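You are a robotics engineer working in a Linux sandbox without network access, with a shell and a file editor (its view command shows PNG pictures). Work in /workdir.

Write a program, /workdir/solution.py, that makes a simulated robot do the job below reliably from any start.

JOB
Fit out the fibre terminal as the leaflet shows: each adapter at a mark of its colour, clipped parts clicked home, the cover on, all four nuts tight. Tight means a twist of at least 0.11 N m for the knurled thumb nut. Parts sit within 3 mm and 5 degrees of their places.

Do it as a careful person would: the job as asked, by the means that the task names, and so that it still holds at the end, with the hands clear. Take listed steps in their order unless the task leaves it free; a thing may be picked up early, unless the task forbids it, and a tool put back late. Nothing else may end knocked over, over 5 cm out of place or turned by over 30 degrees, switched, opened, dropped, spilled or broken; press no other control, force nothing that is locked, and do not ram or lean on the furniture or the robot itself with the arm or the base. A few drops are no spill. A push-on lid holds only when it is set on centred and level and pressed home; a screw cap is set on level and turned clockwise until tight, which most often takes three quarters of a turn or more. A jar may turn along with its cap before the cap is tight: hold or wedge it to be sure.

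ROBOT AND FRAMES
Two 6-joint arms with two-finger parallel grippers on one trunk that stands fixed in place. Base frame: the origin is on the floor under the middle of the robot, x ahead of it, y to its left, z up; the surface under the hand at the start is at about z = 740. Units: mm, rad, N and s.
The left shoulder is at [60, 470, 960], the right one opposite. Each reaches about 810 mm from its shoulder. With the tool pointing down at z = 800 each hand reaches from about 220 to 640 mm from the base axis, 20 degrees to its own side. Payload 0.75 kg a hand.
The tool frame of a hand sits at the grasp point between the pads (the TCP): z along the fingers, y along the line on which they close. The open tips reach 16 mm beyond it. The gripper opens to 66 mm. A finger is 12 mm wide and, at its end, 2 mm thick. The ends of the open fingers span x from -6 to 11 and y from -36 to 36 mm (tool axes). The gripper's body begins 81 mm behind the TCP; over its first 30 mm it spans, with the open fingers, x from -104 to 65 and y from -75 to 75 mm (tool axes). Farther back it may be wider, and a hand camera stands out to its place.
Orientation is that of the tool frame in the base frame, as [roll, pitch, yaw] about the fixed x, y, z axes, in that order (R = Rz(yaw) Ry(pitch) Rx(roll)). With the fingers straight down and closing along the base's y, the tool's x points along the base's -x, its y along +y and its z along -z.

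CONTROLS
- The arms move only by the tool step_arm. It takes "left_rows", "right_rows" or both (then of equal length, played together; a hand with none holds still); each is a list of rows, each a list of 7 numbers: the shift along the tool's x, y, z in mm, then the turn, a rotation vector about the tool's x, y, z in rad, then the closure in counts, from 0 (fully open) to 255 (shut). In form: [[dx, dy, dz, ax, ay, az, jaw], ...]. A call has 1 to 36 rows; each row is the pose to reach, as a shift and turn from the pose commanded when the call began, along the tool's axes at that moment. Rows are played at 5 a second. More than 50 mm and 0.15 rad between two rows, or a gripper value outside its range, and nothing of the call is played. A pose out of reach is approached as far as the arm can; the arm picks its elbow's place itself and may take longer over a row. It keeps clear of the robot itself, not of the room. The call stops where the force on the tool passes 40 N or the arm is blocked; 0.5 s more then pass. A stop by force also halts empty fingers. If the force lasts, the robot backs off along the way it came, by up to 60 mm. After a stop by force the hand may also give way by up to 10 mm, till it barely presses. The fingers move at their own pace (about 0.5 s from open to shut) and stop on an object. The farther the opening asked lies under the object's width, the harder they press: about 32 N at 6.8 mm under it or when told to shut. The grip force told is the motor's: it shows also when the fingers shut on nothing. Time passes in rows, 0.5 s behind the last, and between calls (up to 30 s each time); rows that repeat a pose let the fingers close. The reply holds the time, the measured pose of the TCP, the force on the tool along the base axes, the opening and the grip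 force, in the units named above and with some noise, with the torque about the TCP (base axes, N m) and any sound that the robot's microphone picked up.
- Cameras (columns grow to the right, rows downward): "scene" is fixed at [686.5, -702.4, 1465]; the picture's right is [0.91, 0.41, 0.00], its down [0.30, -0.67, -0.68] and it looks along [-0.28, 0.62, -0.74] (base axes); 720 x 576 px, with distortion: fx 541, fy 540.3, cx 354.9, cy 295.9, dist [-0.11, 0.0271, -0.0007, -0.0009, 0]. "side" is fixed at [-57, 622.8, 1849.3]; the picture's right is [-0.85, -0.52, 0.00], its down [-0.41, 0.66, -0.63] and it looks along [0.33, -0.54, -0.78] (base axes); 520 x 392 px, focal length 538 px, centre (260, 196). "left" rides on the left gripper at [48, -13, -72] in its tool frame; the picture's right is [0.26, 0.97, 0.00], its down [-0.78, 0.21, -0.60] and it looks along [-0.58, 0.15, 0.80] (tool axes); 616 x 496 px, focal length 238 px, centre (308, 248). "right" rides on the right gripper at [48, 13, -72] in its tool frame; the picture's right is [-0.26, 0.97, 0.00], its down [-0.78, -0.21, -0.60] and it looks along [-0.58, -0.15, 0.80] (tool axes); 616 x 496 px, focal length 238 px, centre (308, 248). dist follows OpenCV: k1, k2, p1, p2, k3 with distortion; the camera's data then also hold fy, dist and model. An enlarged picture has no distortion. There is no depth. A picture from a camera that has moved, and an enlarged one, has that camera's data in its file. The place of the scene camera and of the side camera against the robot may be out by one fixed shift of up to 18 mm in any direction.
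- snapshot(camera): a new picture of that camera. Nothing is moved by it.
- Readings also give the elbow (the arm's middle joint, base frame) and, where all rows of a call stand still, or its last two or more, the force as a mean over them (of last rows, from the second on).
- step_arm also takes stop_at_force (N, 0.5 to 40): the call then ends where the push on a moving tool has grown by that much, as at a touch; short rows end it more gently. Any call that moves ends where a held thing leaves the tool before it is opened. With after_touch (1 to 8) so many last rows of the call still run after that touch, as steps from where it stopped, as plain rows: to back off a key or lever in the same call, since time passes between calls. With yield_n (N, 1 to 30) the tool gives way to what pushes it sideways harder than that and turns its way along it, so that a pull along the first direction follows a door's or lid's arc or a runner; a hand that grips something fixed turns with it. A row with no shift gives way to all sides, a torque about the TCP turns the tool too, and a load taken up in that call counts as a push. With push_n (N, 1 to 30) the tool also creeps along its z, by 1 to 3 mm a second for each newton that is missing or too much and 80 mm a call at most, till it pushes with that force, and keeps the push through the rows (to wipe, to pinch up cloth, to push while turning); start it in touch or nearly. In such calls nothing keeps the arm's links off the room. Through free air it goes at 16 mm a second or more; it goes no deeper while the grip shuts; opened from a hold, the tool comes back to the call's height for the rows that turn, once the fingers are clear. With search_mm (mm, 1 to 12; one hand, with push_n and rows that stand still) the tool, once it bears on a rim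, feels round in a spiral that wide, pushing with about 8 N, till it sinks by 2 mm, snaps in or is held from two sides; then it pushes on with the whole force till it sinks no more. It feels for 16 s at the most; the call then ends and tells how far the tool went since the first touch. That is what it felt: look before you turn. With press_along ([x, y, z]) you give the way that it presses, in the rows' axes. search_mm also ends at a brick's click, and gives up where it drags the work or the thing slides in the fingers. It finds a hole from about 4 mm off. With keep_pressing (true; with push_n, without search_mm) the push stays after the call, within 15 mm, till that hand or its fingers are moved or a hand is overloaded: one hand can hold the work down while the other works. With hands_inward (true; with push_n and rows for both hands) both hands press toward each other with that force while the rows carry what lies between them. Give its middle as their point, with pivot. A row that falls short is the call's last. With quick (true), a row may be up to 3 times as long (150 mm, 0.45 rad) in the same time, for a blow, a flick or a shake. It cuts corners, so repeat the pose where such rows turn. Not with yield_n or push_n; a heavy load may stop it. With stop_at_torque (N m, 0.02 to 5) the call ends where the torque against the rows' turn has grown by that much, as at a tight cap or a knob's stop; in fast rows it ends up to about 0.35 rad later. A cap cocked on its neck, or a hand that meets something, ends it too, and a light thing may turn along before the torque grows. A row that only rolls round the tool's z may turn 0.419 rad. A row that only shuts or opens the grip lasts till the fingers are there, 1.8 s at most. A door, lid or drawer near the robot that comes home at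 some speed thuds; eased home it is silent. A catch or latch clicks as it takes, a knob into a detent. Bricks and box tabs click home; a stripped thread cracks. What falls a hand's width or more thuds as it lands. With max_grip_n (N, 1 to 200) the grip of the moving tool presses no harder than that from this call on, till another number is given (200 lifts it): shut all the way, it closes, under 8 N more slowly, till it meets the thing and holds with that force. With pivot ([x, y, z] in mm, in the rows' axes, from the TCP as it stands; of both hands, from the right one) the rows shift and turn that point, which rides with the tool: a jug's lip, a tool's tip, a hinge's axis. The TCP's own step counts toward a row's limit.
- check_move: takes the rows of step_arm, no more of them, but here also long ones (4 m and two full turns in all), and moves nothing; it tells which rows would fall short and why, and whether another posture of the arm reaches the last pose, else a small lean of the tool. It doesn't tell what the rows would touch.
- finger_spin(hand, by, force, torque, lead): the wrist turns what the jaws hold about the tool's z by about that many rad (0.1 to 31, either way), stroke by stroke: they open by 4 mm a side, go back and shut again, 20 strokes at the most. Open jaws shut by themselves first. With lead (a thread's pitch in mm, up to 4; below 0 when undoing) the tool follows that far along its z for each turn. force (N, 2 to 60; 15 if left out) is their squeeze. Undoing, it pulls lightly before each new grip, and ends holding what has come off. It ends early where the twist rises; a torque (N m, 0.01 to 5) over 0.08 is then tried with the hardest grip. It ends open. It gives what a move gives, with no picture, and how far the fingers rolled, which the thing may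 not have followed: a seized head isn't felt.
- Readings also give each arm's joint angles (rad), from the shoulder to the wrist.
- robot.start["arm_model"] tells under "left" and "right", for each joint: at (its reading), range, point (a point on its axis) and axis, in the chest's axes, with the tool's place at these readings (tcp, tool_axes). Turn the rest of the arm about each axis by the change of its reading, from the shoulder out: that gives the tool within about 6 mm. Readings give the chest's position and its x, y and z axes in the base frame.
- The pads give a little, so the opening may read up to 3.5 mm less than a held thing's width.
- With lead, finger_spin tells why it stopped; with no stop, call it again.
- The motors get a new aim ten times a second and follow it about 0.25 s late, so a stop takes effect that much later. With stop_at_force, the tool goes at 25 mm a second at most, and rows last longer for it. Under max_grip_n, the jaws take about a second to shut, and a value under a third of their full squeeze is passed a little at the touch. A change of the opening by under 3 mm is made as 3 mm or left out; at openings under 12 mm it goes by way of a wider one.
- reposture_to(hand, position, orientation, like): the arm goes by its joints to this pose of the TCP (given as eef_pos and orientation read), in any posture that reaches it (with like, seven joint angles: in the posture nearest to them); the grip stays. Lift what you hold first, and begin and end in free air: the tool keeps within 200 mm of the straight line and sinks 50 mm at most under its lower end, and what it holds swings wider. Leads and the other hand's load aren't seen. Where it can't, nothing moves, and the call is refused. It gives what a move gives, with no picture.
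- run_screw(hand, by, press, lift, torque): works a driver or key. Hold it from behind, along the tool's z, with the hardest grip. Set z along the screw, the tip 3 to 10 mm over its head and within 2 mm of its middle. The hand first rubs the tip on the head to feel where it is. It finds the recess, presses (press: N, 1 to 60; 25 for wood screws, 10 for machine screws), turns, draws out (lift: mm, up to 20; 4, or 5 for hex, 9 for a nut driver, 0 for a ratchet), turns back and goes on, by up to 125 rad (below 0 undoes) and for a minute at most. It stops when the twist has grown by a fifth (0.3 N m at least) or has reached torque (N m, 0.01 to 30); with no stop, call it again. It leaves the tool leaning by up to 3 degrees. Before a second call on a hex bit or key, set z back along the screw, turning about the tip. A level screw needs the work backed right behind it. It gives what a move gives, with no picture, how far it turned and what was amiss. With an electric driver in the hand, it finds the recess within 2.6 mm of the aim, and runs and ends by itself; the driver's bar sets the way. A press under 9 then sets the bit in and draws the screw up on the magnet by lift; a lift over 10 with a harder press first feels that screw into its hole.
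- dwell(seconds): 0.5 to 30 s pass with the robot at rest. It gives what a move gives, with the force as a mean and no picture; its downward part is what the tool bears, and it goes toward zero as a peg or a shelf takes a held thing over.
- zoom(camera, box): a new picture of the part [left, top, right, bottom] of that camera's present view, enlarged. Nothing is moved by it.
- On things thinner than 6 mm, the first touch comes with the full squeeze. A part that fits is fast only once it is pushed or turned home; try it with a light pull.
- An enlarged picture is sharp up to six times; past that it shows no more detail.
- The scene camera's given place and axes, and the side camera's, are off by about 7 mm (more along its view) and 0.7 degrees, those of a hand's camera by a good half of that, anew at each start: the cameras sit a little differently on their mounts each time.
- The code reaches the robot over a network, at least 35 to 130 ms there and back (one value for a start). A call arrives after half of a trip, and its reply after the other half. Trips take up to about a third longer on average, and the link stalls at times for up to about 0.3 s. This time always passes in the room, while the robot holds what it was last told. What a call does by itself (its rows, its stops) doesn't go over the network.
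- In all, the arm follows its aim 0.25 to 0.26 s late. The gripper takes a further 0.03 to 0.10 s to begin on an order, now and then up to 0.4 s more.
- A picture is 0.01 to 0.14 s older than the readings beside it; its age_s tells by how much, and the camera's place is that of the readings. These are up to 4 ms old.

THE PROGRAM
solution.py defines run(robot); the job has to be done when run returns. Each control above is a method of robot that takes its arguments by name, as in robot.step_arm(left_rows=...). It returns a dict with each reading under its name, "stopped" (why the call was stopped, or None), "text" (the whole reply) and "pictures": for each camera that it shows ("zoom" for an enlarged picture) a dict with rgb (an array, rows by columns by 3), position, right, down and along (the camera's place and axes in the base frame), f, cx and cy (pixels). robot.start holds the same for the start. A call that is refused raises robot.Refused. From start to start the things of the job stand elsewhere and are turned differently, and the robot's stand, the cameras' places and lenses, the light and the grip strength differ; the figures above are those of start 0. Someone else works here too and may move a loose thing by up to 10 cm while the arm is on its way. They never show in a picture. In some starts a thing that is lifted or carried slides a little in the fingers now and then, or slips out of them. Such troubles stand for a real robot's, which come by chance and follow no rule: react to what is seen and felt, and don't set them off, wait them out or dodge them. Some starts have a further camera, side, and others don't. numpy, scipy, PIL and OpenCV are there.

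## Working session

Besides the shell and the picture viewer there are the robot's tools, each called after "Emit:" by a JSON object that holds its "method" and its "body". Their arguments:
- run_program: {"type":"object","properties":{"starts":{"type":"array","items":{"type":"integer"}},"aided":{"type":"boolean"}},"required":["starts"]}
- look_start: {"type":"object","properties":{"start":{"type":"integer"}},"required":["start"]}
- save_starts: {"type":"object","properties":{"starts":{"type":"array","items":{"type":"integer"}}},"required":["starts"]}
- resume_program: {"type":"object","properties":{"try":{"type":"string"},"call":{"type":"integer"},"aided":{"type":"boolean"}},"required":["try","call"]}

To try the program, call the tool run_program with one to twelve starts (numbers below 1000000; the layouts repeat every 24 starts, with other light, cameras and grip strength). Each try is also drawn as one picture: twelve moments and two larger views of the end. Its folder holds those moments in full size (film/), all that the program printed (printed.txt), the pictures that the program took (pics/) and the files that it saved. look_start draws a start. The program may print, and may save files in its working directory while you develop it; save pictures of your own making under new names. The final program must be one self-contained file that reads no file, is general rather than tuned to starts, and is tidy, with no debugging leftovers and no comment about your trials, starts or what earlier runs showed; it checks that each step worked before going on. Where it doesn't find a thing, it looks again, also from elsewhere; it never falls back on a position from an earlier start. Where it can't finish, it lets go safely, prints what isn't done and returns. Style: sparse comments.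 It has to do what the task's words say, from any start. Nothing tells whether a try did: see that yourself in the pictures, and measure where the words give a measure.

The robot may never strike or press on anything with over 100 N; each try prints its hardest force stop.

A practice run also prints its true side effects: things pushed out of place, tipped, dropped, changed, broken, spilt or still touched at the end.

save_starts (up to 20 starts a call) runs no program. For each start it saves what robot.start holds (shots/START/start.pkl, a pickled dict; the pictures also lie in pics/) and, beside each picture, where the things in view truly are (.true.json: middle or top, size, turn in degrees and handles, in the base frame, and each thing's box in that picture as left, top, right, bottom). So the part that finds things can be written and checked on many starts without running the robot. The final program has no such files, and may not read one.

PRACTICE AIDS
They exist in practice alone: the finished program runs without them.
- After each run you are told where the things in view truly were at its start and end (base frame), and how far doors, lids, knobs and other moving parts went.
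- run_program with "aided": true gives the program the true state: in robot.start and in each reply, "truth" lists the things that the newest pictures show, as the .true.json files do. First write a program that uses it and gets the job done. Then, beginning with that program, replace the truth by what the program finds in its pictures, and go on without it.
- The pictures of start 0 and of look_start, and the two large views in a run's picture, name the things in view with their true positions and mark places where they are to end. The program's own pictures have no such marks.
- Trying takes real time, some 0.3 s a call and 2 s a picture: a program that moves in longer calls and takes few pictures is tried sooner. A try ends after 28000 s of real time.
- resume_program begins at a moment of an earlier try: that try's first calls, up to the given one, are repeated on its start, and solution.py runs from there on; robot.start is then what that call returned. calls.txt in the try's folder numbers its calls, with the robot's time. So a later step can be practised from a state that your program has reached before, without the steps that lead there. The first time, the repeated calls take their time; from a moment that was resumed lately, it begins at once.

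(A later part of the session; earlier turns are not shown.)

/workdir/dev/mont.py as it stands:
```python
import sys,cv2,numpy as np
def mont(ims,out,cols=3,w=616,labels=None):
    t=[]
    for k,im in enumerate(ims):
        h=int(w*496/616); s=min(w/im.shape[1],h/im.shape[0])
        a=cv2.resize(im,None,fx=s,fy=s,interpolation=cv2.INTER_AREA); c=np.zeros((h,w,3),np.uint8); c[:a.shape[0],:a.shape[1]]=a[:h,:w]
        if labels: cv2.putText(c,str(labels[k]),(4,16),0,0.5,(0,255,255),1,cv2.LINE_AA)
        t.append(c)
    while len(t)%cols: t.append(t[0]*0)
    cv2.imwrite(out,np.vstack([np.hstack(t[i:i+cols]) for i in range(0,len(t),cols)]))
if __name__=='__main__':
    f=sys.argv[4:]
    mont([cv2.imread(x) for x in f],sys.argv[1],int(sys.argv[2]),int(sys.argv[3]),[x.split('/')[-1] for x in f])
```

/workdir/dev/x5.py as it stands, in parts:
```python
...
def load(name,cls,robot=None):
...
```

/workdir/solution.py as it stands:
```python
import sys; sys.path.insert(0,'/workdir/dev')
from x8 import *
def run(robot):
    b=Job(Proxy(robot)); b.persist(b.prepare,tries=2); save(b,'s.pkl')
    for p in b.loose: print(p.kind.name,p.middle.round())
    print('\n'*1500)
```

Emit:
{"method": "run_program", "body": {"starts": [112]}}

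```text
start 112: the program ran to its end; ended at 274 s after 119 calls; force stops 0; side effects: none; picture: runs/054_start112/film.png
truly, at the start (base frame, mm): terminal shell middle [419.0, -100.0, 764.0], turned -91.0 degrees; cable clamp middle [329.0, 245.0, 744.0], turned -92.0 degrees; splice deck middle [396.0, 135.0, 745.0], turned -80.0 degrees; clear terminal cover middle [415.0, -334.0, 757.0], turned 4.0 degrees; blue adapter middle [318.0, 84.0, 745.0], turned -106.0 degrees; blue adapter middle [267.0, -113.0, 745.0], turned 62.0 degrees; green adapter middle [248.0, 105.0, 745.0], turned -53.0 degrees; green adapter middle [317.0, -80.0, 745.0], turned -164.0 degrees; blue adapter middle [253.0, -199.0, 745.0], turned -27.0 degrees; green adapter middle [310.0, 0.0, 745.0], turned -124.0 degrees; cable grommet middle [251.0, -322.0, 746.0], turned 104.0 degrees; cable grommet middle [315.0, -206.0, 746.0], turned 180.0 degrees; fibre spool middle [512.0, 269.0, 748.0], turned 172.0 degrees; fibre spool middle [269.0, 208.0, 748.0], turned -86.0 degrees; splitter module middle [222.0, 220.0, 746.0], turned 84.0 degrees; knurled thumb nut middle [490.0, 102.0, 747.0], turned -60.0 degrees
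truly, at the end (base frame, mm): terminal shell middle [419.0, -100.0, 764.0], turned -91.0 degrees; cable clamp middle [329.0, 245.0, 744.0], turned -92.0 degrees; splice deck middle [396.0, 135.0, 745.0], turned -80.0 degrees; clear terminal cover middle [415.0, -334.0, 757.0], turned 4.0 degrees; blue adapter middle [318.0, 84.0, 745.0], turned -106.0 degrees; blue adapter middle [267.0, -113.0, 745.0], turned 62.0 degrees; green adapter middle [248.0, 105.0, 745.0], turned -53.0 degrees; green adapter middle [317.0, -80.0, 745.0], turned -164.0 degrees; blue adapter middle [253.0, -199.0, 745.0], turned -27.0 degrees; green adapter middle [310.0, 0.0, 745.0], turned -124.0 degrees; cable grommet middle [251.0, -322.0, 746.0], turned 104.0 degrees; cable grommet middle [315.0, -206.0, 746.0], turned 180.0 degrees; fibre spool middle [512.0, 269.0, 748.0], turned 172.0 degrees; fibre spool middle [269.0, 208.0, 748.0], turned -86.0 degrees; splitter module middle [222.0, 220.0, 746.0], turned 84.0 degrees; knurled thumb nut middle [490.0, 102.0, 747.0], turned -60.0 degrees
  1.]
found spool 0.83 [271.38 207.03 748.43] [-0. -0.  1.]
found blue adapter 0.81 [ 251.53 -199.58  745.  ] [-0. -0.  1.]
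  second look splitter 0.55 0.64 [ 626.25 -451.63  746.  ]
  second look splitter 0.54 0.70 [ 560.81 -453.02  747.05]
  second look splitter 0.59 0.51 [ 660.78 -563.79  747.05]
  second look splitter 0.56 0.52 [ 654.48 -458.51  747.05]
  second look splitter 0.49 0.70 [197.17 -43.44 746.  ]
found splitter 0.96 [225.33 220.14 746.  ] [-0.  1.  0.]
grommet [ 314. -206.  745.]
grommet [ 249. -322.  745.]
clamp [331. 244. 744.]
nut [581. -42. 747.]
nut [ 580. -106.  747.]
nut [ 553. -194.  747.]
cover [ 413. -337.  757.]
green adapter [318. -81. 745.]
nut [492.  99. 747.]
holder [552. 146. 747.]
blue adapter [ 268. -114.  745.]
green adapter [311.  -1. 745.]
deck [397. 134. 745.]
holder [586.  54. 747.]
blue adapter [321.  83. 745.]
spool [514. 267. 748.]
green adapter [251. 104. 745.]
spool [271. 207. 748.]
blue adapter [ 252. -200.  745.]
splitter [225. 220. 746.]
```

```bash
cd /workdir/runs; python3 - <<'E'
import glob,re,collections,numpy as np
d=collections.defaultdict(list); low=[]
for f in sorted(glob.glob('04[679]_start*/printed.txt')):
    for l in open(f):
        if l.startswith('=== site') or l.startswith('shell goal'): break
        m=re.match(r'found ([a-z ]+) ([\d.]+) \[(.*?)\]',l)
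        if m:
            d[m[1]].append(float(m[2]))
            if float(m[2])<=0.8: low.append((f.split('/')[0],m[1],m[2],np.array(m[3].split(),float).round()[:2].tolist()))
for k,v in d.items(): print(k,len(v),np.percentile(v,[0,10,50]).round(2))
for l in low: print(l)
E
grep "second look\|splitter" 054_start112/printed.txt; cd 053_start112; python3 - <<'E'
import json,glob,os,numpy as np
fs=sorted(glob.glob('pics/*_zoom.json'),key=lambda f:int(os.path.basename(f).split('_')[0]))
for f in fs:
    n=int(os.path.basename(f).split('_')[0])
    if n>330: break
    d=json.load(open(f)); p=np.array(d['position']); a=np.array(d['along']); g=p+a*(746-p[2])/a[2]
    print(n,g[:2].round().astype(int).tolist(),int(p[2]),end='; ')
E
```

```text
blue adapter 87 [0.81 0.85 0.92]
nut 116 [0.88 0.92 0.97]
cover 29 [0.9  0.91 0.95]
clamp 29 [0.91 0.93 0.95]
holder 58 [0.84 0.87 0.92]
grommet 58 [0.86 0.88 0.93]
splitter 29 [0.8  0.83 0.88]
spool 58 [0.81 0.82 0.88]
green adapter 87 [0.78 0.82 0.88]
deck 29 [0.7  0.86 0.93]
('046_start81', 'splitter', '0.80', [491.0, 34.0])
('046_start82', 'deck', '0.70', [471.0, 242.0])
('047_start91', 'green adapter', '0.78', [213.0, 34.0])
('049_start96', 'deck', '0.80', [434.0, 233.0])
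  second look splitter 0.55 0.64 [ 626.25 -451.63  746.  ]
  second look splitter 0.54 0.70 [ 560.81 -453.02  747.05]
  second look splitter 0.59 0.51 [ 660.78 -563.79  747.05]
  second look splitter 0.56 0.52 [ 654.48 -458.51  747.05]
  second look splitter 0.49 0.70 [197.17 -43.44 746.  ]
found splitter 0.96 [225.33 220.14 746.  ] [-0.  1.  0.]
splitter [225. 220. 746.]
79 [509, -560] 1129; 81 [676, -556] 1130; 84 [879, -573] 1115; 86 [819, -344] 1101; 88 [670, -347] 1123; 91 [546, -278] 1129; 93 [572, 7] 1117; 96 [680, -145] 1121; 98 [882, -157] 1095; 102 [953, 185] 1092; 104 [638, 328] 1147; 107 [496, 266] 1146; 109 [461, 268] 1095; 110 [461, 268] 1095; 114 [727, -527] 1081; 115 [728, -527] 1081; 116 [728, -527] 1081; 118 [466, -514] 1082; 119 [466, -514] 1082; 121 [591, -513] 1080; 122 [591, -513] 1080; 123 [591, -513] 1080; 126 [763, -509] 1080; 127 [763, -509] 1080; 128 [763, -509] 1080; 130 [934, -508] 1065; 131 [935, -508] 1065; 132 [935, -508] 1065; 135 [935, -293] 1044; 137 [735, -434] 1079; 139 [596, -369] 1079; 141 [481, -302] 1081; 144 [480, -96] 1080; 145 [480, -96] 1080; 147 [596, -165] 1079; 149 [746, -233] 1071; 151 [898, -238] 1045; 155 [851, 230] 1062; 157 [709, 220] 1085; 159 [556, 157] 1097; 161 [440, 100] 1096; 164 [426, 355] 1096; 166 [525, 414] 1095; 168 [714, 427] 1084; 169 [715, 427] 1084; 171 [874, 445] 1057; 175 [377, -76] 872; 186 [460, -155] 876; 202 [309, 170] 887; 214 [325, 21] 878; 223 [349, -32] 865; 242 [538, 322] 888; 256 [325, 20] 878; 265 [364, -73] 865; 273 [366, -72] 866; 291 [562, -515] 871; 294 [737, -586] 1030; 295 [737, -586] 1030; 297 [862, -609] 1020; 299 [732, -681] 1034; 301 [674, -530] 1032; 302 [674, -530] 1032; 303 [674, -530] 1032; 304 [674, -530] 1032; 306 [811, -384] 1019; 307 [812, -384] 1019; 309 [587, -139] 1030;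 310 [588, -138] 1030; 312 [588, -138] 1030; 314 [738, -647] 1101; 315 [738, -647] 1101; 317 [900, -487] 1085; 319 [951, -510] 1085; 320 [951, -510] 1086; 322 [696, -408] 1100; 324 [794, -306] 1089; 326 [908, -377] 1064; 329 [599, -580] 1099; 330 [599, -580] 1099; 
```

```bash
cd /workdir/runs/053_start118; python3 - <<'E'
import json,glob,os,numpy as np
fs=sorted(glob.glob('pics/*.json'),key=lambda f:int(os.path.basename(f).split('_')[0]))
for f in fs:
    n=int(os.path.basename(f).split('_')[0])
    if not 190<n<480: continue
    d=json.load(open(f)); p=np.array(d['position'])
    print(os.path.basename(f)[:-5].replace('_zoom','z').replace('_right','R').replace('_left','L'),p.round().astype(int).tolist(),end='; ')
E
```

```text
192z [309, -117, 882]; 199R [400, -176, 866]; 200z [400, -176, 866]; 215R [400, -178, 863]; 220z [346, 86, 881]; 234z [291, -82, 884]; 242R [412, -216, 865]; 243z [412, -216, 865]; 258R [410, -219, 862]; 262z [385, -243, 1026]; 263z [385, -243, 1026]; 264z [385, -243, 1026]; 265z [386, -242, 1026]; 266z [386, -242, 1026]; 268z [406, -283, 880]; 270z [374, -234, 884]; 272z [385, -235, 1024]; 273z [386, -235, 1024]; 275z [386, -235, 1024]; 276z [386, -235, 1025]; 277z [386, -235, 1025]; 279z [406, -283, 880]; 281z [408, -285, 877]; 283z [401, -255, 888]; 298R [399, -196, 1066]; 300z [396, -267, 1026]; 301z [396, -267, 1026]; 302z [396, -267, 1026]; 303z [396, -267, 1026]; 305z [396, -267, 1026]; 307z [477, -299, 1026]; 308z [477, -299, 1026]; 309z [478, -299, 1026]; 310z [477, -300, 1026]; 312z [357, -342, 1025]; 313z [357, -342, 1025]; 314z [357, -341, 1025]; 315z [357, -341, 1025]; 318z [316, -229, 1026]; 319z [316, -229, 1026]; 320z [316, -229, 1027]; 321z [316, -229, 1027]; 323z [439, -180, 1024]; 324z [439, -180, 1024]; 325z [439, -180, 1025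]; 326z [440, -180, 1025]; 328z [406, -182, 1025]; 329z [406, -182, 1025]; 330z [406, -182, 1025]; 331z [406, -182, 1025]; 334z [422, -261, 1094]; 336z [333, -170, 1095]; 338z [338, -362, 1093]; 340z [438, -208, 1082]; 342z [246, -280, 1094]; 343z [246, -280, 1094]; 345z [506, -360, 1094]; 347z [407, -152, 1086]; 349z [522, -288, 1081]; 351z [207, -181, 1093]; 354z [418, -459, 1095]; 356z [204, -381, 1095]; 358z [245, -82, 1094]; 360z [503, -226, 1057]; 362z [253, -462, 1095]; 364z [558, -371, 1084]; 366z [465, -159, 1053]; 368z [518, -460, 1082]; 370z [288, -42, 1081]; 373z [400, -73, 1058]; 375z [334, -558, 1096]; 377z [497, -576, 1096]; 381z [206, -5, 1103]; 385z [210, -558, 1094]; 388z [446, 139, 1016]; 391z [350, 165, 1091]; 394z [549, -564, 1084]; 395z [549, -564, 1084]; 398z [237, 116, 1106]; 400z [457, 182, 1064]; 402z [326, 204, 1107]; 404z [435, 227, 1092]; 405z [435, 227, 1092]; 407z [200, 215, 1108]; 408z [200, 215, 1107]; 411z [490, 252, 1065]; 412z [490, 252, 1066]; 413z [490, 252, 1066]; 416z [386, -242, 1024]; 417z [386, -242, 1024]; 418z [386, -241, 1024]; 419z [386, -241, 1024]; 420z [386, -241, 1024]; 422z [399, -253, 889]; 425z [413, -209, 876]; 428z [372, -252, 887]; 430z [393, -240, 1028]; 432z [302, -288, 1026]; 433z [302, -288, 1026]; 435z [296, -205, 1025]; 436z [296, -205, 1025]; 438z [387, -237, 1025]; 439z [387, -237, 1026]; 440z [387, -236, 1026]; 441z [387, -236, 1026]; 442z [387, -236, 1026]; 444z [410, -181, 863]; 447z [397, -279, 884]; 459R [400, -197, 1066]; 461z [385, -267, 1027]; 462z [385, -267, 1027]; 463z [385, -267, 1027]; 464z [385, -267, 1027]; 465z [385, -267, 1027]; 467z [430, -335, 1026]; 468z [430, -335, 1026]; 469z [430, -335, 1026]; 470z [430, -336, 1026]; 472z [309, -313, 1026]; 473z [309, -313, 1026]; 474z [309, -313, 1026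]; 475z [308, -313, 1026]; 478z [339, -192, 1024]; 479z [340, -192, 1024]; 
```

```bash
cd /workdir/runs/053_start118; P=pics; python3 ../../dev/mont.py /tmp/chk.png 5 380 ../053_start112/pics/291_zoom.png $P/258_right.png $P/262_zoom.png $P/268_zoom.png $P/270_zoom.png $P/272_zoom.png $P/283_zoom.png $P/300_zoom.png $P/416_zoom.png $P/422_zoom.png $P/428_zoom.png $P/430_zoom.png $P/438_zoom.png $P/447_zoom.png $P/461_zoom.png; ls pics | grep png | sort -n | awk -F_ '$1>478 && $1<660' | tr '\n' ' '
```

```text
479_zoom.png 480_zoom.png 481_zoom.png 483_zoom.png 484_zoom.png 485_zoom.png 486_zoom.png 488_zoom.png 489_zoom.png 490_zoom.png 491_zoom.png 493_zoom.png 494_zoom.png 496_zoom.png 498_zoom.png 500_zoom.png 503_zoom.png 505_zoom.png 507_zoom.png 509_zoom.png 511_zoom.png 513_zoom.png 515_zoom.png 517_zoom.png 519_zoom.png 521_zoom.png 523_zoom.png 525_zoom.png 527_zoom.png 530_zoom.png 532_zoom.png 534_zoom.png 538_zoom.png 539_zoom.png 543_zoom.png 544_zoom.png 546_zoom.png 547_zoom.png 550_zoom.png 552_zoom.png 553_zoom.png 557_zoom.png 559_zoom.png 575_zoom.png 577_zoom.png 590_zoom.png 596_right.png 597_zoom.png 608_right.png 612_zoom.png 619_right.png 620_zoom.png 635_right.png 638_zoom.png 644_right.png 645_zoom.png 
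```

View /tmp/chk.png

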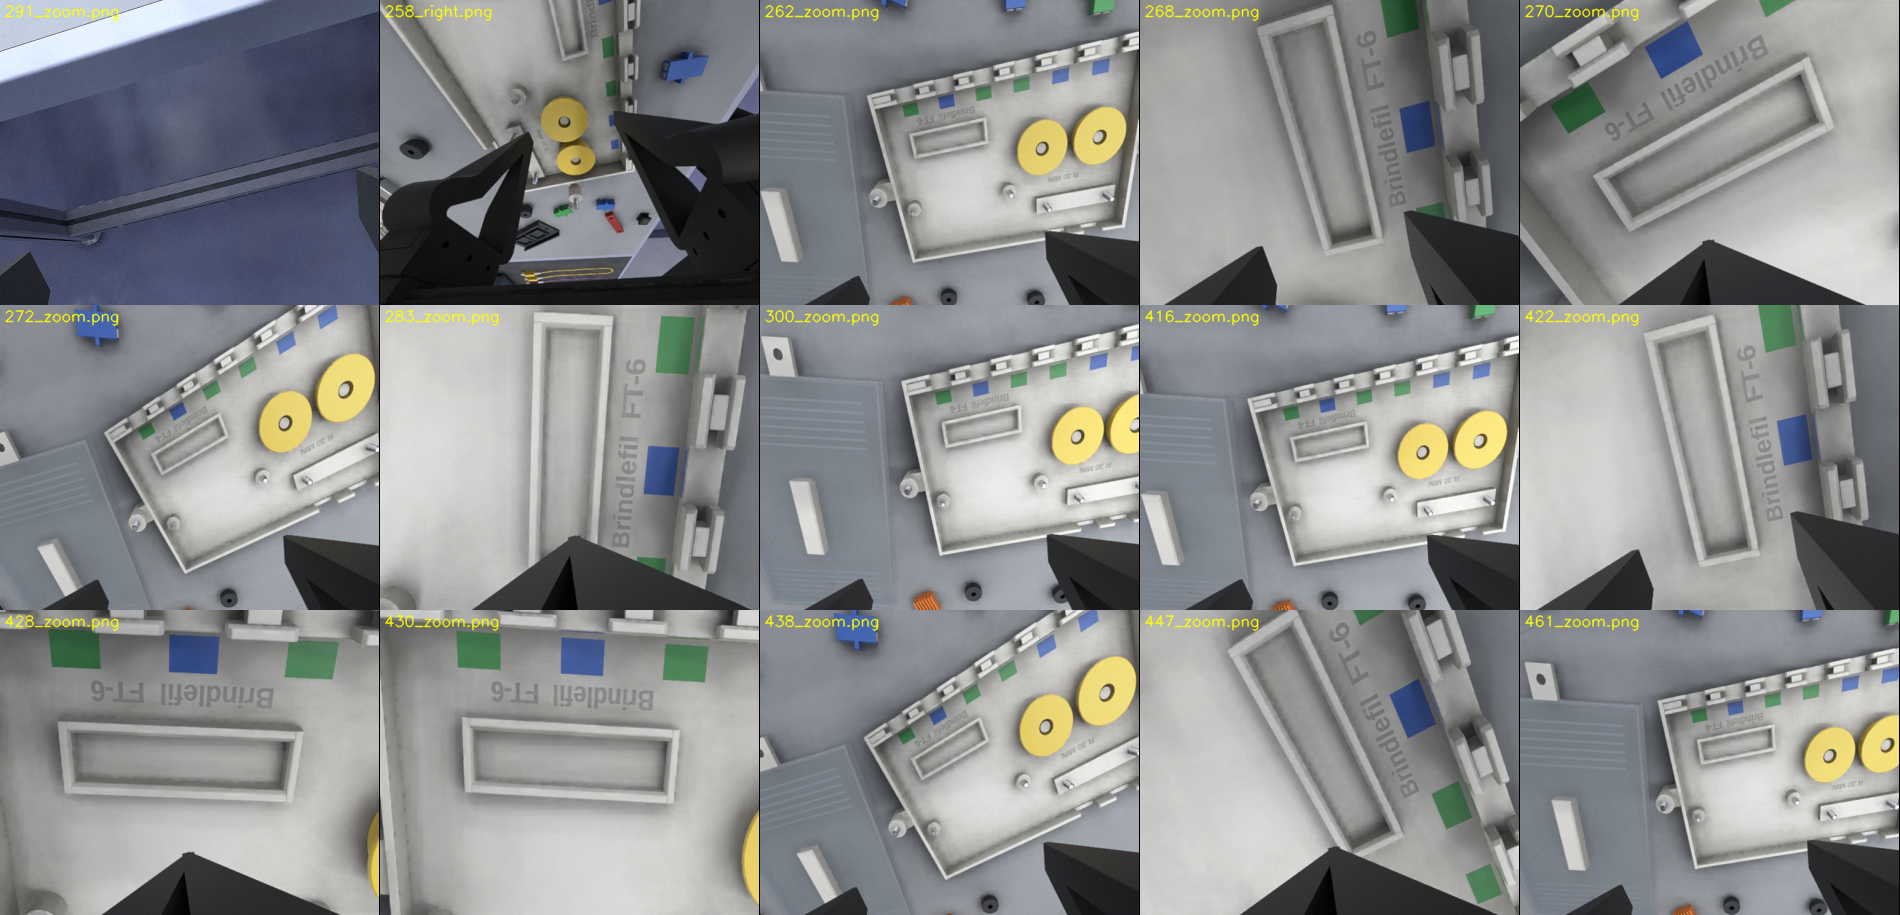

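```bash
cd /workdir; ls; ls src; wc -l src/*; cat src/l_survey.py
```

```text
bak
dev
pics
runs
shots
solution.py
src
start0
a_geom.py
b_shape.py
c_models.py
d_fit.py
e_chain.py
f_arm.py
g_eye.py
h_bench.py
i_plan.py
j_hands.py
k_spot.py
l_survey.py
m_seat.py
n_job.py
    81 src/a_geom.py
   113 src/b_shape.py
    66 src/c_models.py
   194 src/d_fit.py
    67 src/e_chain.py
   204 src/f_arm.py
   165 src/g_eye.py
   134 src/h_bench.py
   305 src/i_plan.py
   211 src/j_hands.py
   167 src/k_spot.py
   290 src/l_survey.py
   255 src/m_seat.py
   251 src/n_job.py
  2503 total


# ---------------------------------------------------------------- calibrating and surveying

COARSE, FINE = ((280, 450, 620), 300), ((240, 365, 535, 660), 400)


class Surveyor(Bench):
    """Finds the shell, calibrates both arms on it, and then finds everything else."""

    def outlook(self, arms, point, distance, yaws=np.arange(12) * PI / 6, tilts=(0, 12, 24, 36, 48), towards=None):
        """The arm and tool pose that see a point most easily from that distance, or None."""
        relief, best = self.relief(), (np.inf, None)
        for arm in arms:
            out = heading(point - arm.chain.shoulder)
            ways = out + np.array([0, 0.7, -0.7, PI]) if towards is None else [towards]
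            yaw, tilt, way = combos(yaws, rad(tilts), ways)
            tools = np.array([viewpoint(arm, point, distance, leaning(*a)) for a in zip(yaw, tilt, way)])
            cost = strain(arm, tools) + (tilt / 0.45) ** 2 + 0.05 * norm(arm.chain.ik(tools) - arm.q, axis=1)
            cost[relief.clearance(tools, OPEN) < 12] = np.inf
            if cost.min() < best[0]:
                best = cost.min(), (arm, tools[cost.argmin()])
        return best[1]

    def veiled(self):
        """How much of the shell's usual support is left under the cover."""
        covers = [self.held] + self.seated()
        return 0.68 if any(part and part.kind is cover for part in covers) else 1.0

    def fitted_out(self):
        """The shell and what sits firmly in it, and the things in it that only hide these."""
        inside = [(site.kind.shape, site.at) for site in self.sites if site.done]
        return [(SHELL, HERE)] + [t for t in inside if t[0] is not HOLDER], [t for t in inside if t[0] is HOLDER]

    def find_shell(self, arms, guesses=()):
        """Looks over the bench until the shell shows; returns the arm, its view and the fit."""
        def candidates(view, middle):
            yield from shell_candidates(view, TABLE) + list(guesses)
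            if best[0] < enough:
                yield from shells_round(view, middle, *self.fitted_out())

        best, enough = (0.62 * self.veiled(), None), (0.72 if guesses else 0.76) * self.veiled()
        for dx, dy in ((0, 0), (0, 120), (0, -120), (90, 60), (-90, -60), (-90, 200), (90, -200)):
            found = self.outlook(arms, self.W[:3, 3] + (dx, dy, 0), 340, yaws=(0, 0.5, -0.5))
            if found is not None and best[0] < enough:
                self.travel(*found, jaw=OPEN)
                view = snapshot(self.hand)
                for W in candidates(view, shifted(self.W, (dx, dy, 0))):
                    fit = fit_shell(view, W, *self.fitted_out(), widths=(2.5, 6))
                    SAY("first", fit.support, fit.count)
                    if fit.count > 150 and fit.support > best[0]:
                        best = fit.support, (self.hand, view, fit)
        if best[1] is None:
            raise Trouble("the shell is nowhere to be seen")
        return best[1]

    def varied_poses(self, arm, count, rng):
        """Tool poses that see the shell from postures as different as possible, the nearest first."""
        tools = np.array([viewpoint(arm, self.W[:3, 3], rng.uniform(215, 330),
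                                    leaning(rng.uniform(-PI, PI), rng.uniform(0, 0.6), rng.uniform(-PI, PI)))
                          for _ in range(2500)])
        tools = tools[(strain(arm, tools) < 2.5) & (self.relief().clearance(tools, OPEN) > 15)]
        q = arm.chain.ik(tools) * [2, 2, 1.5, 1, 1, 0.5]
        chosen = [norm(q - arm.q * [2, 2, 1.5, 1, 1, 0.5], axis=1).argmin()]
        while len(chosen) < count:
            chosen.append(norm(q[:, None] - q[chosen], axis=2).min(1).argmax())
        order = chosen[:1]
        while len(order) < len(set(chosen)):
            order.append(min(set(chosen) - set(order), key=lambda k: norm(q[k] - q[order[-1]])))
        return tools[order]

    def calibrate_arm(self, arm, rng):
        """Calibrates the arm on the shell; returns how blue its marks are in each good view."""
        marks = []
        for tool in self.varied_poses(arm, 8, rng):
            self.travel(arm, tool, jaw=OPEN)
            view = snapshot(arm)
            fit = fit_shell(view, self.W)
            for W in shell_candidates(view, TABLE):
                if fit.support < 0.72 and W[:3, 0] @ self.W[:3, 0] > 0.9:
                    fit = fit_shell(view, W, widths=(2.5, 6))
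            if fit.support > 0.72:
                marks.append(blueness_of_marks(view, fit.T))
                arm.sightings.append((view.motors, fit.T, fit.info))
                fingers = fit_fingers(arm, view)
                if fingers.support > 0.9 and sum(seen[0] is None for seen in arm.sightings) < 3:
                    arm.sightings.append((None, fingers.T, fingers.info))
                self.shell.T, _ = calibrate(self.arms, self.W)
            SAY("cal", fit.support)
        return marks

    def get_bearings(self):
        """Calibrates both arms on the shell and reads the colours of its marks."""
        rng = np.random.default_rng(0)
        self.shell.T = flat(420, -70, TABLE)
        self.set_ground(flat(560, 0), 2000, 75)
        for _ in range(3):
            arm, view, fit = self.find_shell(self.arms[:1])
            for each in self.arms:
                each.sightings = [(view.motors, fit.T, fit.info)] if each is arm else []
            self.shell.T, _ = calibrate(self.arms, view.camera @ fit.T)
            self.set_ground(flat(self.W[0, 3] + 160, 0), 2000, 60)
            marks = [self.calibrate_arm(arm, rng) for arm in self.arms]
            self.shell.T, misses = calibrate(self.arms, self.W)
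            SAY("W", self.W[:3, 3], np.degrees(heading(self.W[:, 0])), "misses", misses.round(1).tolist())
            SAY([(np.degrees(arm.offset), gap(arm.told_mount, arm.mount) * [1, 1, 1, 57, 57, 57]) for arm in self.arms])
            if min(map(len, marks)) >= 5 and np.mean(misses < 7) > 0.8:
                return adapters_for(np.array(marks[0] + marks[1]))
        raise Trouble("the arms could not be calibrated on the shell")

    def set_ground(self, leaflet, width, unknown):
        """Charts the platform and the leaflet, with a margin of height for things not yet found."""
        x, y = np.meshgrid(*(np.arange(n) + c for n, c in zip(MAP_SIZE[::-1], MAP_CORNER)), indexing="ij")
        local = apply(inv(leaflet), np.stack([x, y, 0 * x], -1))
        slope = np.clip(1.75 * (local[..., 0] + 8), 0, 280) * (np.abs(local[..., 1]) < width / 2)
        self.ground[:] = TABLE + np.maximum(slope, unknown)
        self.ground[:PLATFORM_X] = PLATFORM_TOP + unknown / 3

    def find_leaflet(self):
        for dy in (0, 90, -90):
            found = self.outlook(self.arms, self.W[:3, 3] + (220, dy, 0), 400, yaws=(0,))
            if found is not None:
                self.travel(*found, jaw=OPEN)
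                leaflet, score = fit_leaflet(snapshot(found[0]), self.W)
                SAY("leaflet", leaflet[:2, 3], np.degrees(heading(leaflet[:, 0])), score)
                if score > 0.4:
                    return leaflet, 470
        return flat(self.W[0, 3] + 190, self.W[1, 3]), 2000

    def overlook(self, point, distance, field=0.34):
        """An enlarged picture of the bench round a point, with its patches, or None where no hand gets there."""
        found = self.outlook(self.arms, point, distance, yaws=(0, 0.3, -0.3))
        found = found or self.outlook(self.arms, point, distance - 70)
        if found is None:
            return None
        self.travel(*found, jaw=OPEN)
        view = close_up(self.hand, point, field * distance)
        view.scale, view.known = view.f / norm(point - view.eye), self.around(point, within=200)
        view.masks = patches(view)
        return view

    def outside_shell(self, part):
        return shell_distance(apply(part.T, part.kind.hull), self.W[None, :2, 3], heading(self.W[:, :1])).min() > 0.3

    def lying(self, view, kinds, fallen=False):
        """Parts of these kinds that lie on the table in a view and are not known yet, each with its support."""
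        known = self.relief().fine

        def open_ground(P):
            sight = P[:, None] + (view.eye - P)[:, None] * np.linspace(0, 0.6, 12)[:, None]
            hidden = (look_up(known, sight) > np.maximum(sight[..., 2], self.ground.min()) + 1).any(1)
            return ~hidden & (P[:, 0] > 195) & (P[:, 0] < 780) & (np.abs(P[:, 1]) < 620)

        found = [(fit.support, Part(kind, levelled(kind, fit.world))) for kind in kinds
                 for fit in spot(view, kind, rests_of(kind, fallen), open_ground)]
        return [(support, part) for support, part in found if support > 0.45 and self.outside_shell(part)
                and not any(overlap(part, other) for other in self.loose)]

    def second_looks(self, found, fallen=False):
        """The best of these finds, the doubtful ones fitted again in pictures of their own."""
        results = []
        for support, part in sorted(found, key=lambda c: -c[0]):
            kind = part.kind
            if any(other.kind is kind and overlap(part, other) for _, other in results) or len(results) > 3:
                continue
            view = close_up(self.hand, part.middle, kind.radius + 14) if support < 0.9 else None
            if view is not None:
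                fit = fit_lying(view, kind, part.T, rests_of(kind, fallen), self.around(part.middle))
                LOG(view, fit, "second %.2f %s" % (support, kind.name))
                SAY("  second look", kind.name, support, fit.support, part.middle)
                support, part = (support + 2 * fit.support) / 3, Part(kind, levelled(kind, fit.world))
            results.append((support, part))
        return results

    def tumbled_fits(self, view, last, under_last, relief):
        """Fits of a part that may lie on other things: at stray patches of its colour, or under where it last was."""
        kind, half = last.kind, last.kind.shape.size.min() / 2
        cramped = lambda P: (look_up(self.usable, P) > 0) & (look_up(relief.room, P) < kind.radius)
        if kind is cover:
            yield fit_leaning_cover(view, cramped)
            return
        levels = TABLE + half + np.arange(60.0, -1, -1)[:, None]
        lines = [view.ground(uv, levels) for uv in strays(view, kind, cramped)]
        lines += [apply(last.T, kind.shape.centre) * [1, 1, 0] + Z * levels] if under_last else []
        for line in lines:
            middle = line[np.r_[line[:-1, 2] < look_up(relief.fine, line[:-1]) + half - 3, True].argmax()]
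            close = close_up(self.hand, middle, 1.3 * kind.radius + 12)
            fit = close and fit_tumbled(close, kind, middle, last.T[:3, :3], self.around(middle))
            LOG(close, fit, "perched " + kind.name)
            yield fit

    def perching(self, view, last, under_last):
        """Those of the tumbled fits that rest on something and have the part's colour, each with its support."""
        kind, relief, found = last.kind, self.relief(), []
        for fit in filter(None, self.tumbled_fits(view, last, under_last, relief)):
            part = Part(kind, fit.world)
            part.perched = not (lies_flat(kind, part.T) and self.outside_shell(part))
            part.T = part.T if part.perched else levelled(kind, part.T)
            hull = apply(part.T, kind.hull)
            over = hull[:, 2] - look_up(relief.fine, hull)
            colour = filled(view, kind, part.T, view.masks[kind.shape.material[0]][-1])
            SAY("  tumbled", kind.name, fit.support, part.middle, part.T[2, :3], part.perched, colour, over.min(), np.mean(over < -10))
            if (over.min() < 9 and np.mean(over < -10) < 0.35
                    and all(norm(part.middle - other.middle) > kind.shape.size.min() / 2 for other in self.parts()[1:])):
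                found.append((fit.support * min(colour / 0.65, 1) - 0.06, part))
                if found[-1][0] > 0.74:
                    break
        return found

    def missing(self):
        kinds = [part.kind for part in self.loose + self.seated()]
        return [kind for kind in LOOSE if kinds.count(kind) < kind.count]

    def adopt(self, candidates, least):
        for support, part in sorted(candidates, key=lambda c: -c[0]):
            doubts = sum(other.kind is part.kind and overlap(part, other) for other in self.mirages)
            rivals = [other for other in self.loose if other.kind is part.kind or not part.perched]
            if support > least + 0.07 * doubts and part.kind in self.missing() and not any(overlap(part, o) for o in rivals):
                self.loose.append(part)
                SAY("found", part.kind.name, support, part.middle, part.T[2, :3])

    def tiles(self, xs, reach):
        """Points to look at that cover the bench, in a winding order."""
        return [np.array([x, self.centre_y + y, TABLE]) for k, y in enumerate(range(-reach, reach + 1, 200))
                for x in xs[::(-1) ** k]]

    def search(self, last):
        """Looks for a missing part round where it last was, then in the shell and all over the bench."""
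        kind, near, candidates = last.kind, np.r_[last.middle[:2], TABLE], []
        ring = [near + 90 * rot(Z * a)[0] for a in (np.arange(4) + CHANCE.random()) * PI / 2]
        tiles = sorted(self.tiles(*COARSE) + self.tiles(*FINE), key=lambda point: norm(point - near))
        for k, point in enumerate([near] + ring + [self.W[:3, 3]] + tiles):
            view = self.overlook(point, 300 if k < 6 else 370, 0.31 + kind.radius / 500) if kind in self.missing() else None
            if view is not None:
                candidates += self.second_looks(self.lying(view, [kind], True), True)
                self.adopt(candidates, 0.72)
                if kind in self.missing() and k < 6:
                    candidates += self.perching(view, last, k == 0)
                    self.adopt(candidates, 0.72)
        self.adopt(candidates, 0.62)
        if kind in self.missing():
            self.mirages = []
        for part in self.loose:
            if part.kind is kind and not part.perched:
                cv2.circle(self.usable, cells(part.middle).tolist(), 12, 1, -1)

    def recheck(self, point):
        """Marks the parts round a point that no longer lie where they did."""
        found = self.outlook(self.arms, np.r_[point[:2], TABLE], 300)
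        if found is not None:
            self.travel(*found, jaw=OPEN)
            for part in self.loose:
                if norm((part.middle - point)[:2]) < 130 and self.sight_part(found[0], part) is None:
                    part.lost = True

    def survey(self):
        self.centre_y, leaflet = self.W[1, 3], self.find_leaflet()
        self.set_ground(*leaflet, 45)
        views = (self.overlook(point, 400) for point in self.tiles(*COARSE))
        candidates = [found for view in views if view for found in self.lying(view, LOOSE)]
        self.adopt(candidates, 0.8)
        doubtful = [np.r_[part.middle[:2], TABLE] for _, part in sorted(candidates, key=lambda c: -c[0])
                    if part.kind in self.missing() and not any(overlap(part, other) for other in self.loose)]
        for point in doubtful[:4] + self.tiles(*FINE):
            view = self.overlook(point, 350) if self.missing() else None
            if view is not None:
                candidates += self.second_looks(self.lying(view, self.missing()))
                self.adopt(candidates, 0.8)
        self.adopt(candidates, 0.62)
        self.set_ground(*leaflet, 0)
        on_table = np.vstack([apply(part.T, cover.hull) if part.kind is cover else part.middle for part in self.parts()])
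        cv2.fillConvexPoly(self.usable, cv2.convexHull(cells(on_table).copy()), 1)
        self.usable = cv2.dilate(self.usable, disc(12))


def blueness_of_marks(view, T):
    """How much bluer than green each slot's mark looks; not a number where it is hidden."""
    marks, eye = np.array([(x, MARK_Y, 4.05) for x in SLOTS]), inv(T)[:3, 3]
    uv = view.project(apply(T, marks))
    colours = view.sample(uv[None])[0]
    return np.where(view.shows(uv) & (SHELL.cast(eye, marks - eye)[2] == MARK), colours[:, 2] - colours[:, 1], np.nan)


def adapters_for(blueness):
    """The kind of adapter that each slot's mark asks for."""
    if np.isnan(blueness).all(0).any():
        raise Trouble("a slot's mark was never in view")
    rank = np.argsort(np.argsort(-np.nanmedian(blueness, 0)))
    SAY("marks", np.nanmedian(blueness, 0), np.isfinite(blueness).sum(0))
    return [blue_adapter if r < blue_adapter.count else green_adapter for r in rank]
```

```bash
cd /workdir; cp bak/solution_16b.py solution.py; cat src/h_bench.py
```

```text
# ---------------------------------------------------------------- the bench

ON_SIDE = [rot(X * PI / 2), rot(-X * PI / 2)]


def solids(shape):
    """The corner points of each of a shape's solids."""
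    boxes = [np.array([[x, y, z] for x in (a[0], b[0]) for y in (a[1], b[1]) for z in (a[2], b[2])])
             for a, b in zip(shape.lo, shape.hi)]
    ring = np.arange(12) * PI / 6
    return boxes + [np.array([[x + r * np.cos(a), y + r * np.sin(a), z] for a in ring for z in (z0, z1)])
                    for x, y, r, z0, z1, _ in shape.cyl]


class Kind:
    """A sort of part: its look, the point where it is pinched, and the axis across which it is held for fitting."""

    def __init__(self, name, shape, count, pinch, across, clicks=True, alike=False, bulk=None, weight=0.0, spans=None,
                 ends=0, lean=0):
        self.name, self.shape, self.count, self.clicks, self.weight = name, shape, count, clicks, weight
        self.pinch, self.across, self.round = np.array(pinch, float), across, across is None
        self.alike = alike  # looks much the same upside down
        self.lean = rad(lean)  # how its axis rises when it lies on its side
        self.guided = np.array([(-ends, 0, 0), (ends, 0, 0)], float)
        self.bulk = bulk or shape
        self.spans = np.array(spans or shape.size, float)
        self.radius = norm(self.bulk.size) / 2
        lo, hi = self.bulk.centre - self.bulk.size / 2, self.bulk.centre + self.bulk.size / 2
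        grid = np.stack(np.meshgrid(*(np.linspace(a, b, int((b - a) / 14) + 2) for a, b in zip(lo, hi))), -1).reshape(-1, 3)
        if not len(self.bulk.lo):
            grid[:, :2] *= np.minimum(hi[0] / np.maximum(norm(grid[:, :2], axis=1, keepdims=True), 1e-6), 1)
        self.hull, self.corners = grid, np.vstack(solids(self.bulk))

    def resting(self, R, x, y):
        """The pose on the table with that orientation and the middle over x, y."""
        middle = R @ self.bulk.centre
        return pose((x - middle[0], y - middle[1], TABLE - (self.corners @ R[2]).min()), R)

    def upended(self, T):
        return T @ pose(self.bulk.centre) @ turned(X, PI) @ pose(-self.bulk.centre)


COVER_BULK = Shape([(x, x + 10, y, y + 8, 0, 18, GLASS) for x in range(-100, 100, 10) for y in range(-68, 68, 8)]
                   + painted(both([(100, 120, -9, 9, 0, 18)]) + [(-32, 32, -8, 8, 0, 33.4)], WHITE))
shell_kind = Kind("shell", SHELL, 1, (PINS[0], 20, 10), None, weight=1.5, spans=(12, 12, 99))
spool = Kind("spool", SPOOL, 2, (0, 0, 14.5), None, lean=18)
splitter = Kind("splitter", SPLITTER, 1, (0, 0, 12), 1, alike=True, ends=28)
blue_adapter, green_adapter = (Kind(name + " adapter", adapter_shape(colour, 0.45), 3, (0, 0, 5.3), 1, alike=True,
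                                    bulk=adapter_shape(colour, 0), spans=(21, 27.3, 10))
                               for name, colour in (("blue", BLUE), ("green", GREEN)))
grommet = Kind("grommet", GROMMET, 2, (0, 0, 8), 1, alike=True)
clamp = Kind("clamp", CLAMP, 1, (0, 0, 5), 1, clicks=False, alike=True, ends=26)
nut = Kind("nut", NUT, 4, (0, 0, 11), None, clicks=False)
deck = Kind("deck", DECK, 1, (0, 0, 5.5), 1, clicks=False, ends=43)
holder = Kind("holder", HOLDER, 2, (0, 0, 12), 1)
cover = Kind("cover", COVER, 1, (0, 0, 25), 1, clicks=False, bulk=COVER_BULK, weight=1.0, spans=(99, 16, 99), ends=111)
LOOSE = (spool, splitter, blue_adapter, green_adapter, grommet, clamp, nut, deck, holder, cover)


class Part:
    """A perched part lies on or against something, not flat on the table."""

    def __init__(self, kind, T, perched=False):
        self.kind, self.T, self.perched, self.lost = kind, T, perched, False

    @property
    def middle(self):
        return apply(self.T, self.kind.bulk.centre)


class Site:
    """A part's place in the shell; entry is how far above it the part first meets what guides it."""

    def __init__(self, kind, at, entry):
        self.kind, self.at, self.entry = kind, pose(at), entry
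        self.filled, self.tight, self.done, self.turn = False, False, False, 0.0


def leaflet_steps(colours):
    deck_top = 15.65 + 3.6
    return ([Site(spool, (x, -10, 4), 14.3) for x in POSTS] + [Site(splitter, (46, -29, 4), 5.8)]
            + [Site(kind, (x, -63.5, 11.3), 10.7) for kind, x in zip(colours, SLOTS)]
            + [Site(grommet, (x, 66.5, 7.1), 14.9) for x in NOTCHES] + [Site(clamp, (-57, 38, 12), 14)]
            + [Site(nut, (x, 38, 20), 6.0) for x in CLAMP_STUDS] + [Site(deck, (44, 20, 15.65), 10)]
            + [Site(holder, (44 + x, 20, deck_top), 4.8) for x in (-19, 19)] + [Site(cover, (0, 0, 22), 12.6)]
            + [Site(nut, (x, 0, 40), 7.3) for x in COVER_STUDS])


MAP_CORNER, MAP_SIZE = np.array([0.0, -800.0]), (1600, 900)
PLATFORM_X, PLATFORM_TOP = PLATFORM_EDGE + (7, 3)
METERS_X, METERS_TOP = 470, TABLE + 88  # instruments stand at the back, to the left of the parts


def cells(P):
    """Columns and rows of points in the 1 mm maps."""
    i = np.clip(np.round(P[..., :2] - MAP_CORNER), 0, np.array(MAP_SIZE[::-1]) - 1).astype(np.int32)
    return i[..., ::-1]


def look_up(chart, P):
    i = cells(P)
    return chart[i[..., 1], i[..., 0]]


def disc(radius):
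    return cv2.getStructuringElement(cv2.MORPH_ELLIPSE, (2 * radius + 1,) * 2)


class Relief:
    """Heights of all that the hands must keep clear of, and the room left for setting things down.

    whim shuffles the choice among good grips, and those like the snags, which have failed, are shunned."""

    def __init__(self, ground, usable, parts, whim=0.0, snags=()):
        heights, self.whim, self.snags = ground.copy(), whim, snags
        blocks = [apply(part.T, P) for part in parts for P in solids(part.kind.bulk)]
        for P in sorted(blocks, key=lambda P: P[:, 2].max()):
            cv2.fillConvexPoly(heights, cv2.convexHull(cells(P).copy()), float(P[:, 2].max()))
        heights = np.maximum(heights, ground)
        self.fine = cv2.dilate(heights, disc(1))
        self.coarse = cv2.dilate(heights, disc(8)) + 3
        meters = self.coarse[METERS_X:, MAP_SIZE[0] - usable.any(0)[::-1].argmax() + 23:]
        meters[:] = np.maximum(meters, METERS_TOP)
        self.room = cv2.distanceTransform((heights < TABLE + 1).astype(np.uint8), cv2.DIST_L2, 3) * usable

    def clearance(self, tools, opening, held=None):
        """The least height of the hand, and of points that it holds, over the relief, for a stack of tool poses."""
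        R, p = np.swapaxes(tools[:, :3, :3], 1, 2), tools[:, None, :3, 3]
        apart = np.sign(FINGERS[:, 1:2]) * tools[:, None, :3, 1] * np.reshape(opening, (-1, 1, 1)) / 2
        body = BODY if held is None else np.vstack([BODY, held])
        return np.minimum(*((P[..., 2] - look_up(chart, P)).min(1)
                            for P, chart in ((FINGERS @ R + p + apart, self.fine), (body @ R + p, self.coarse))))
```

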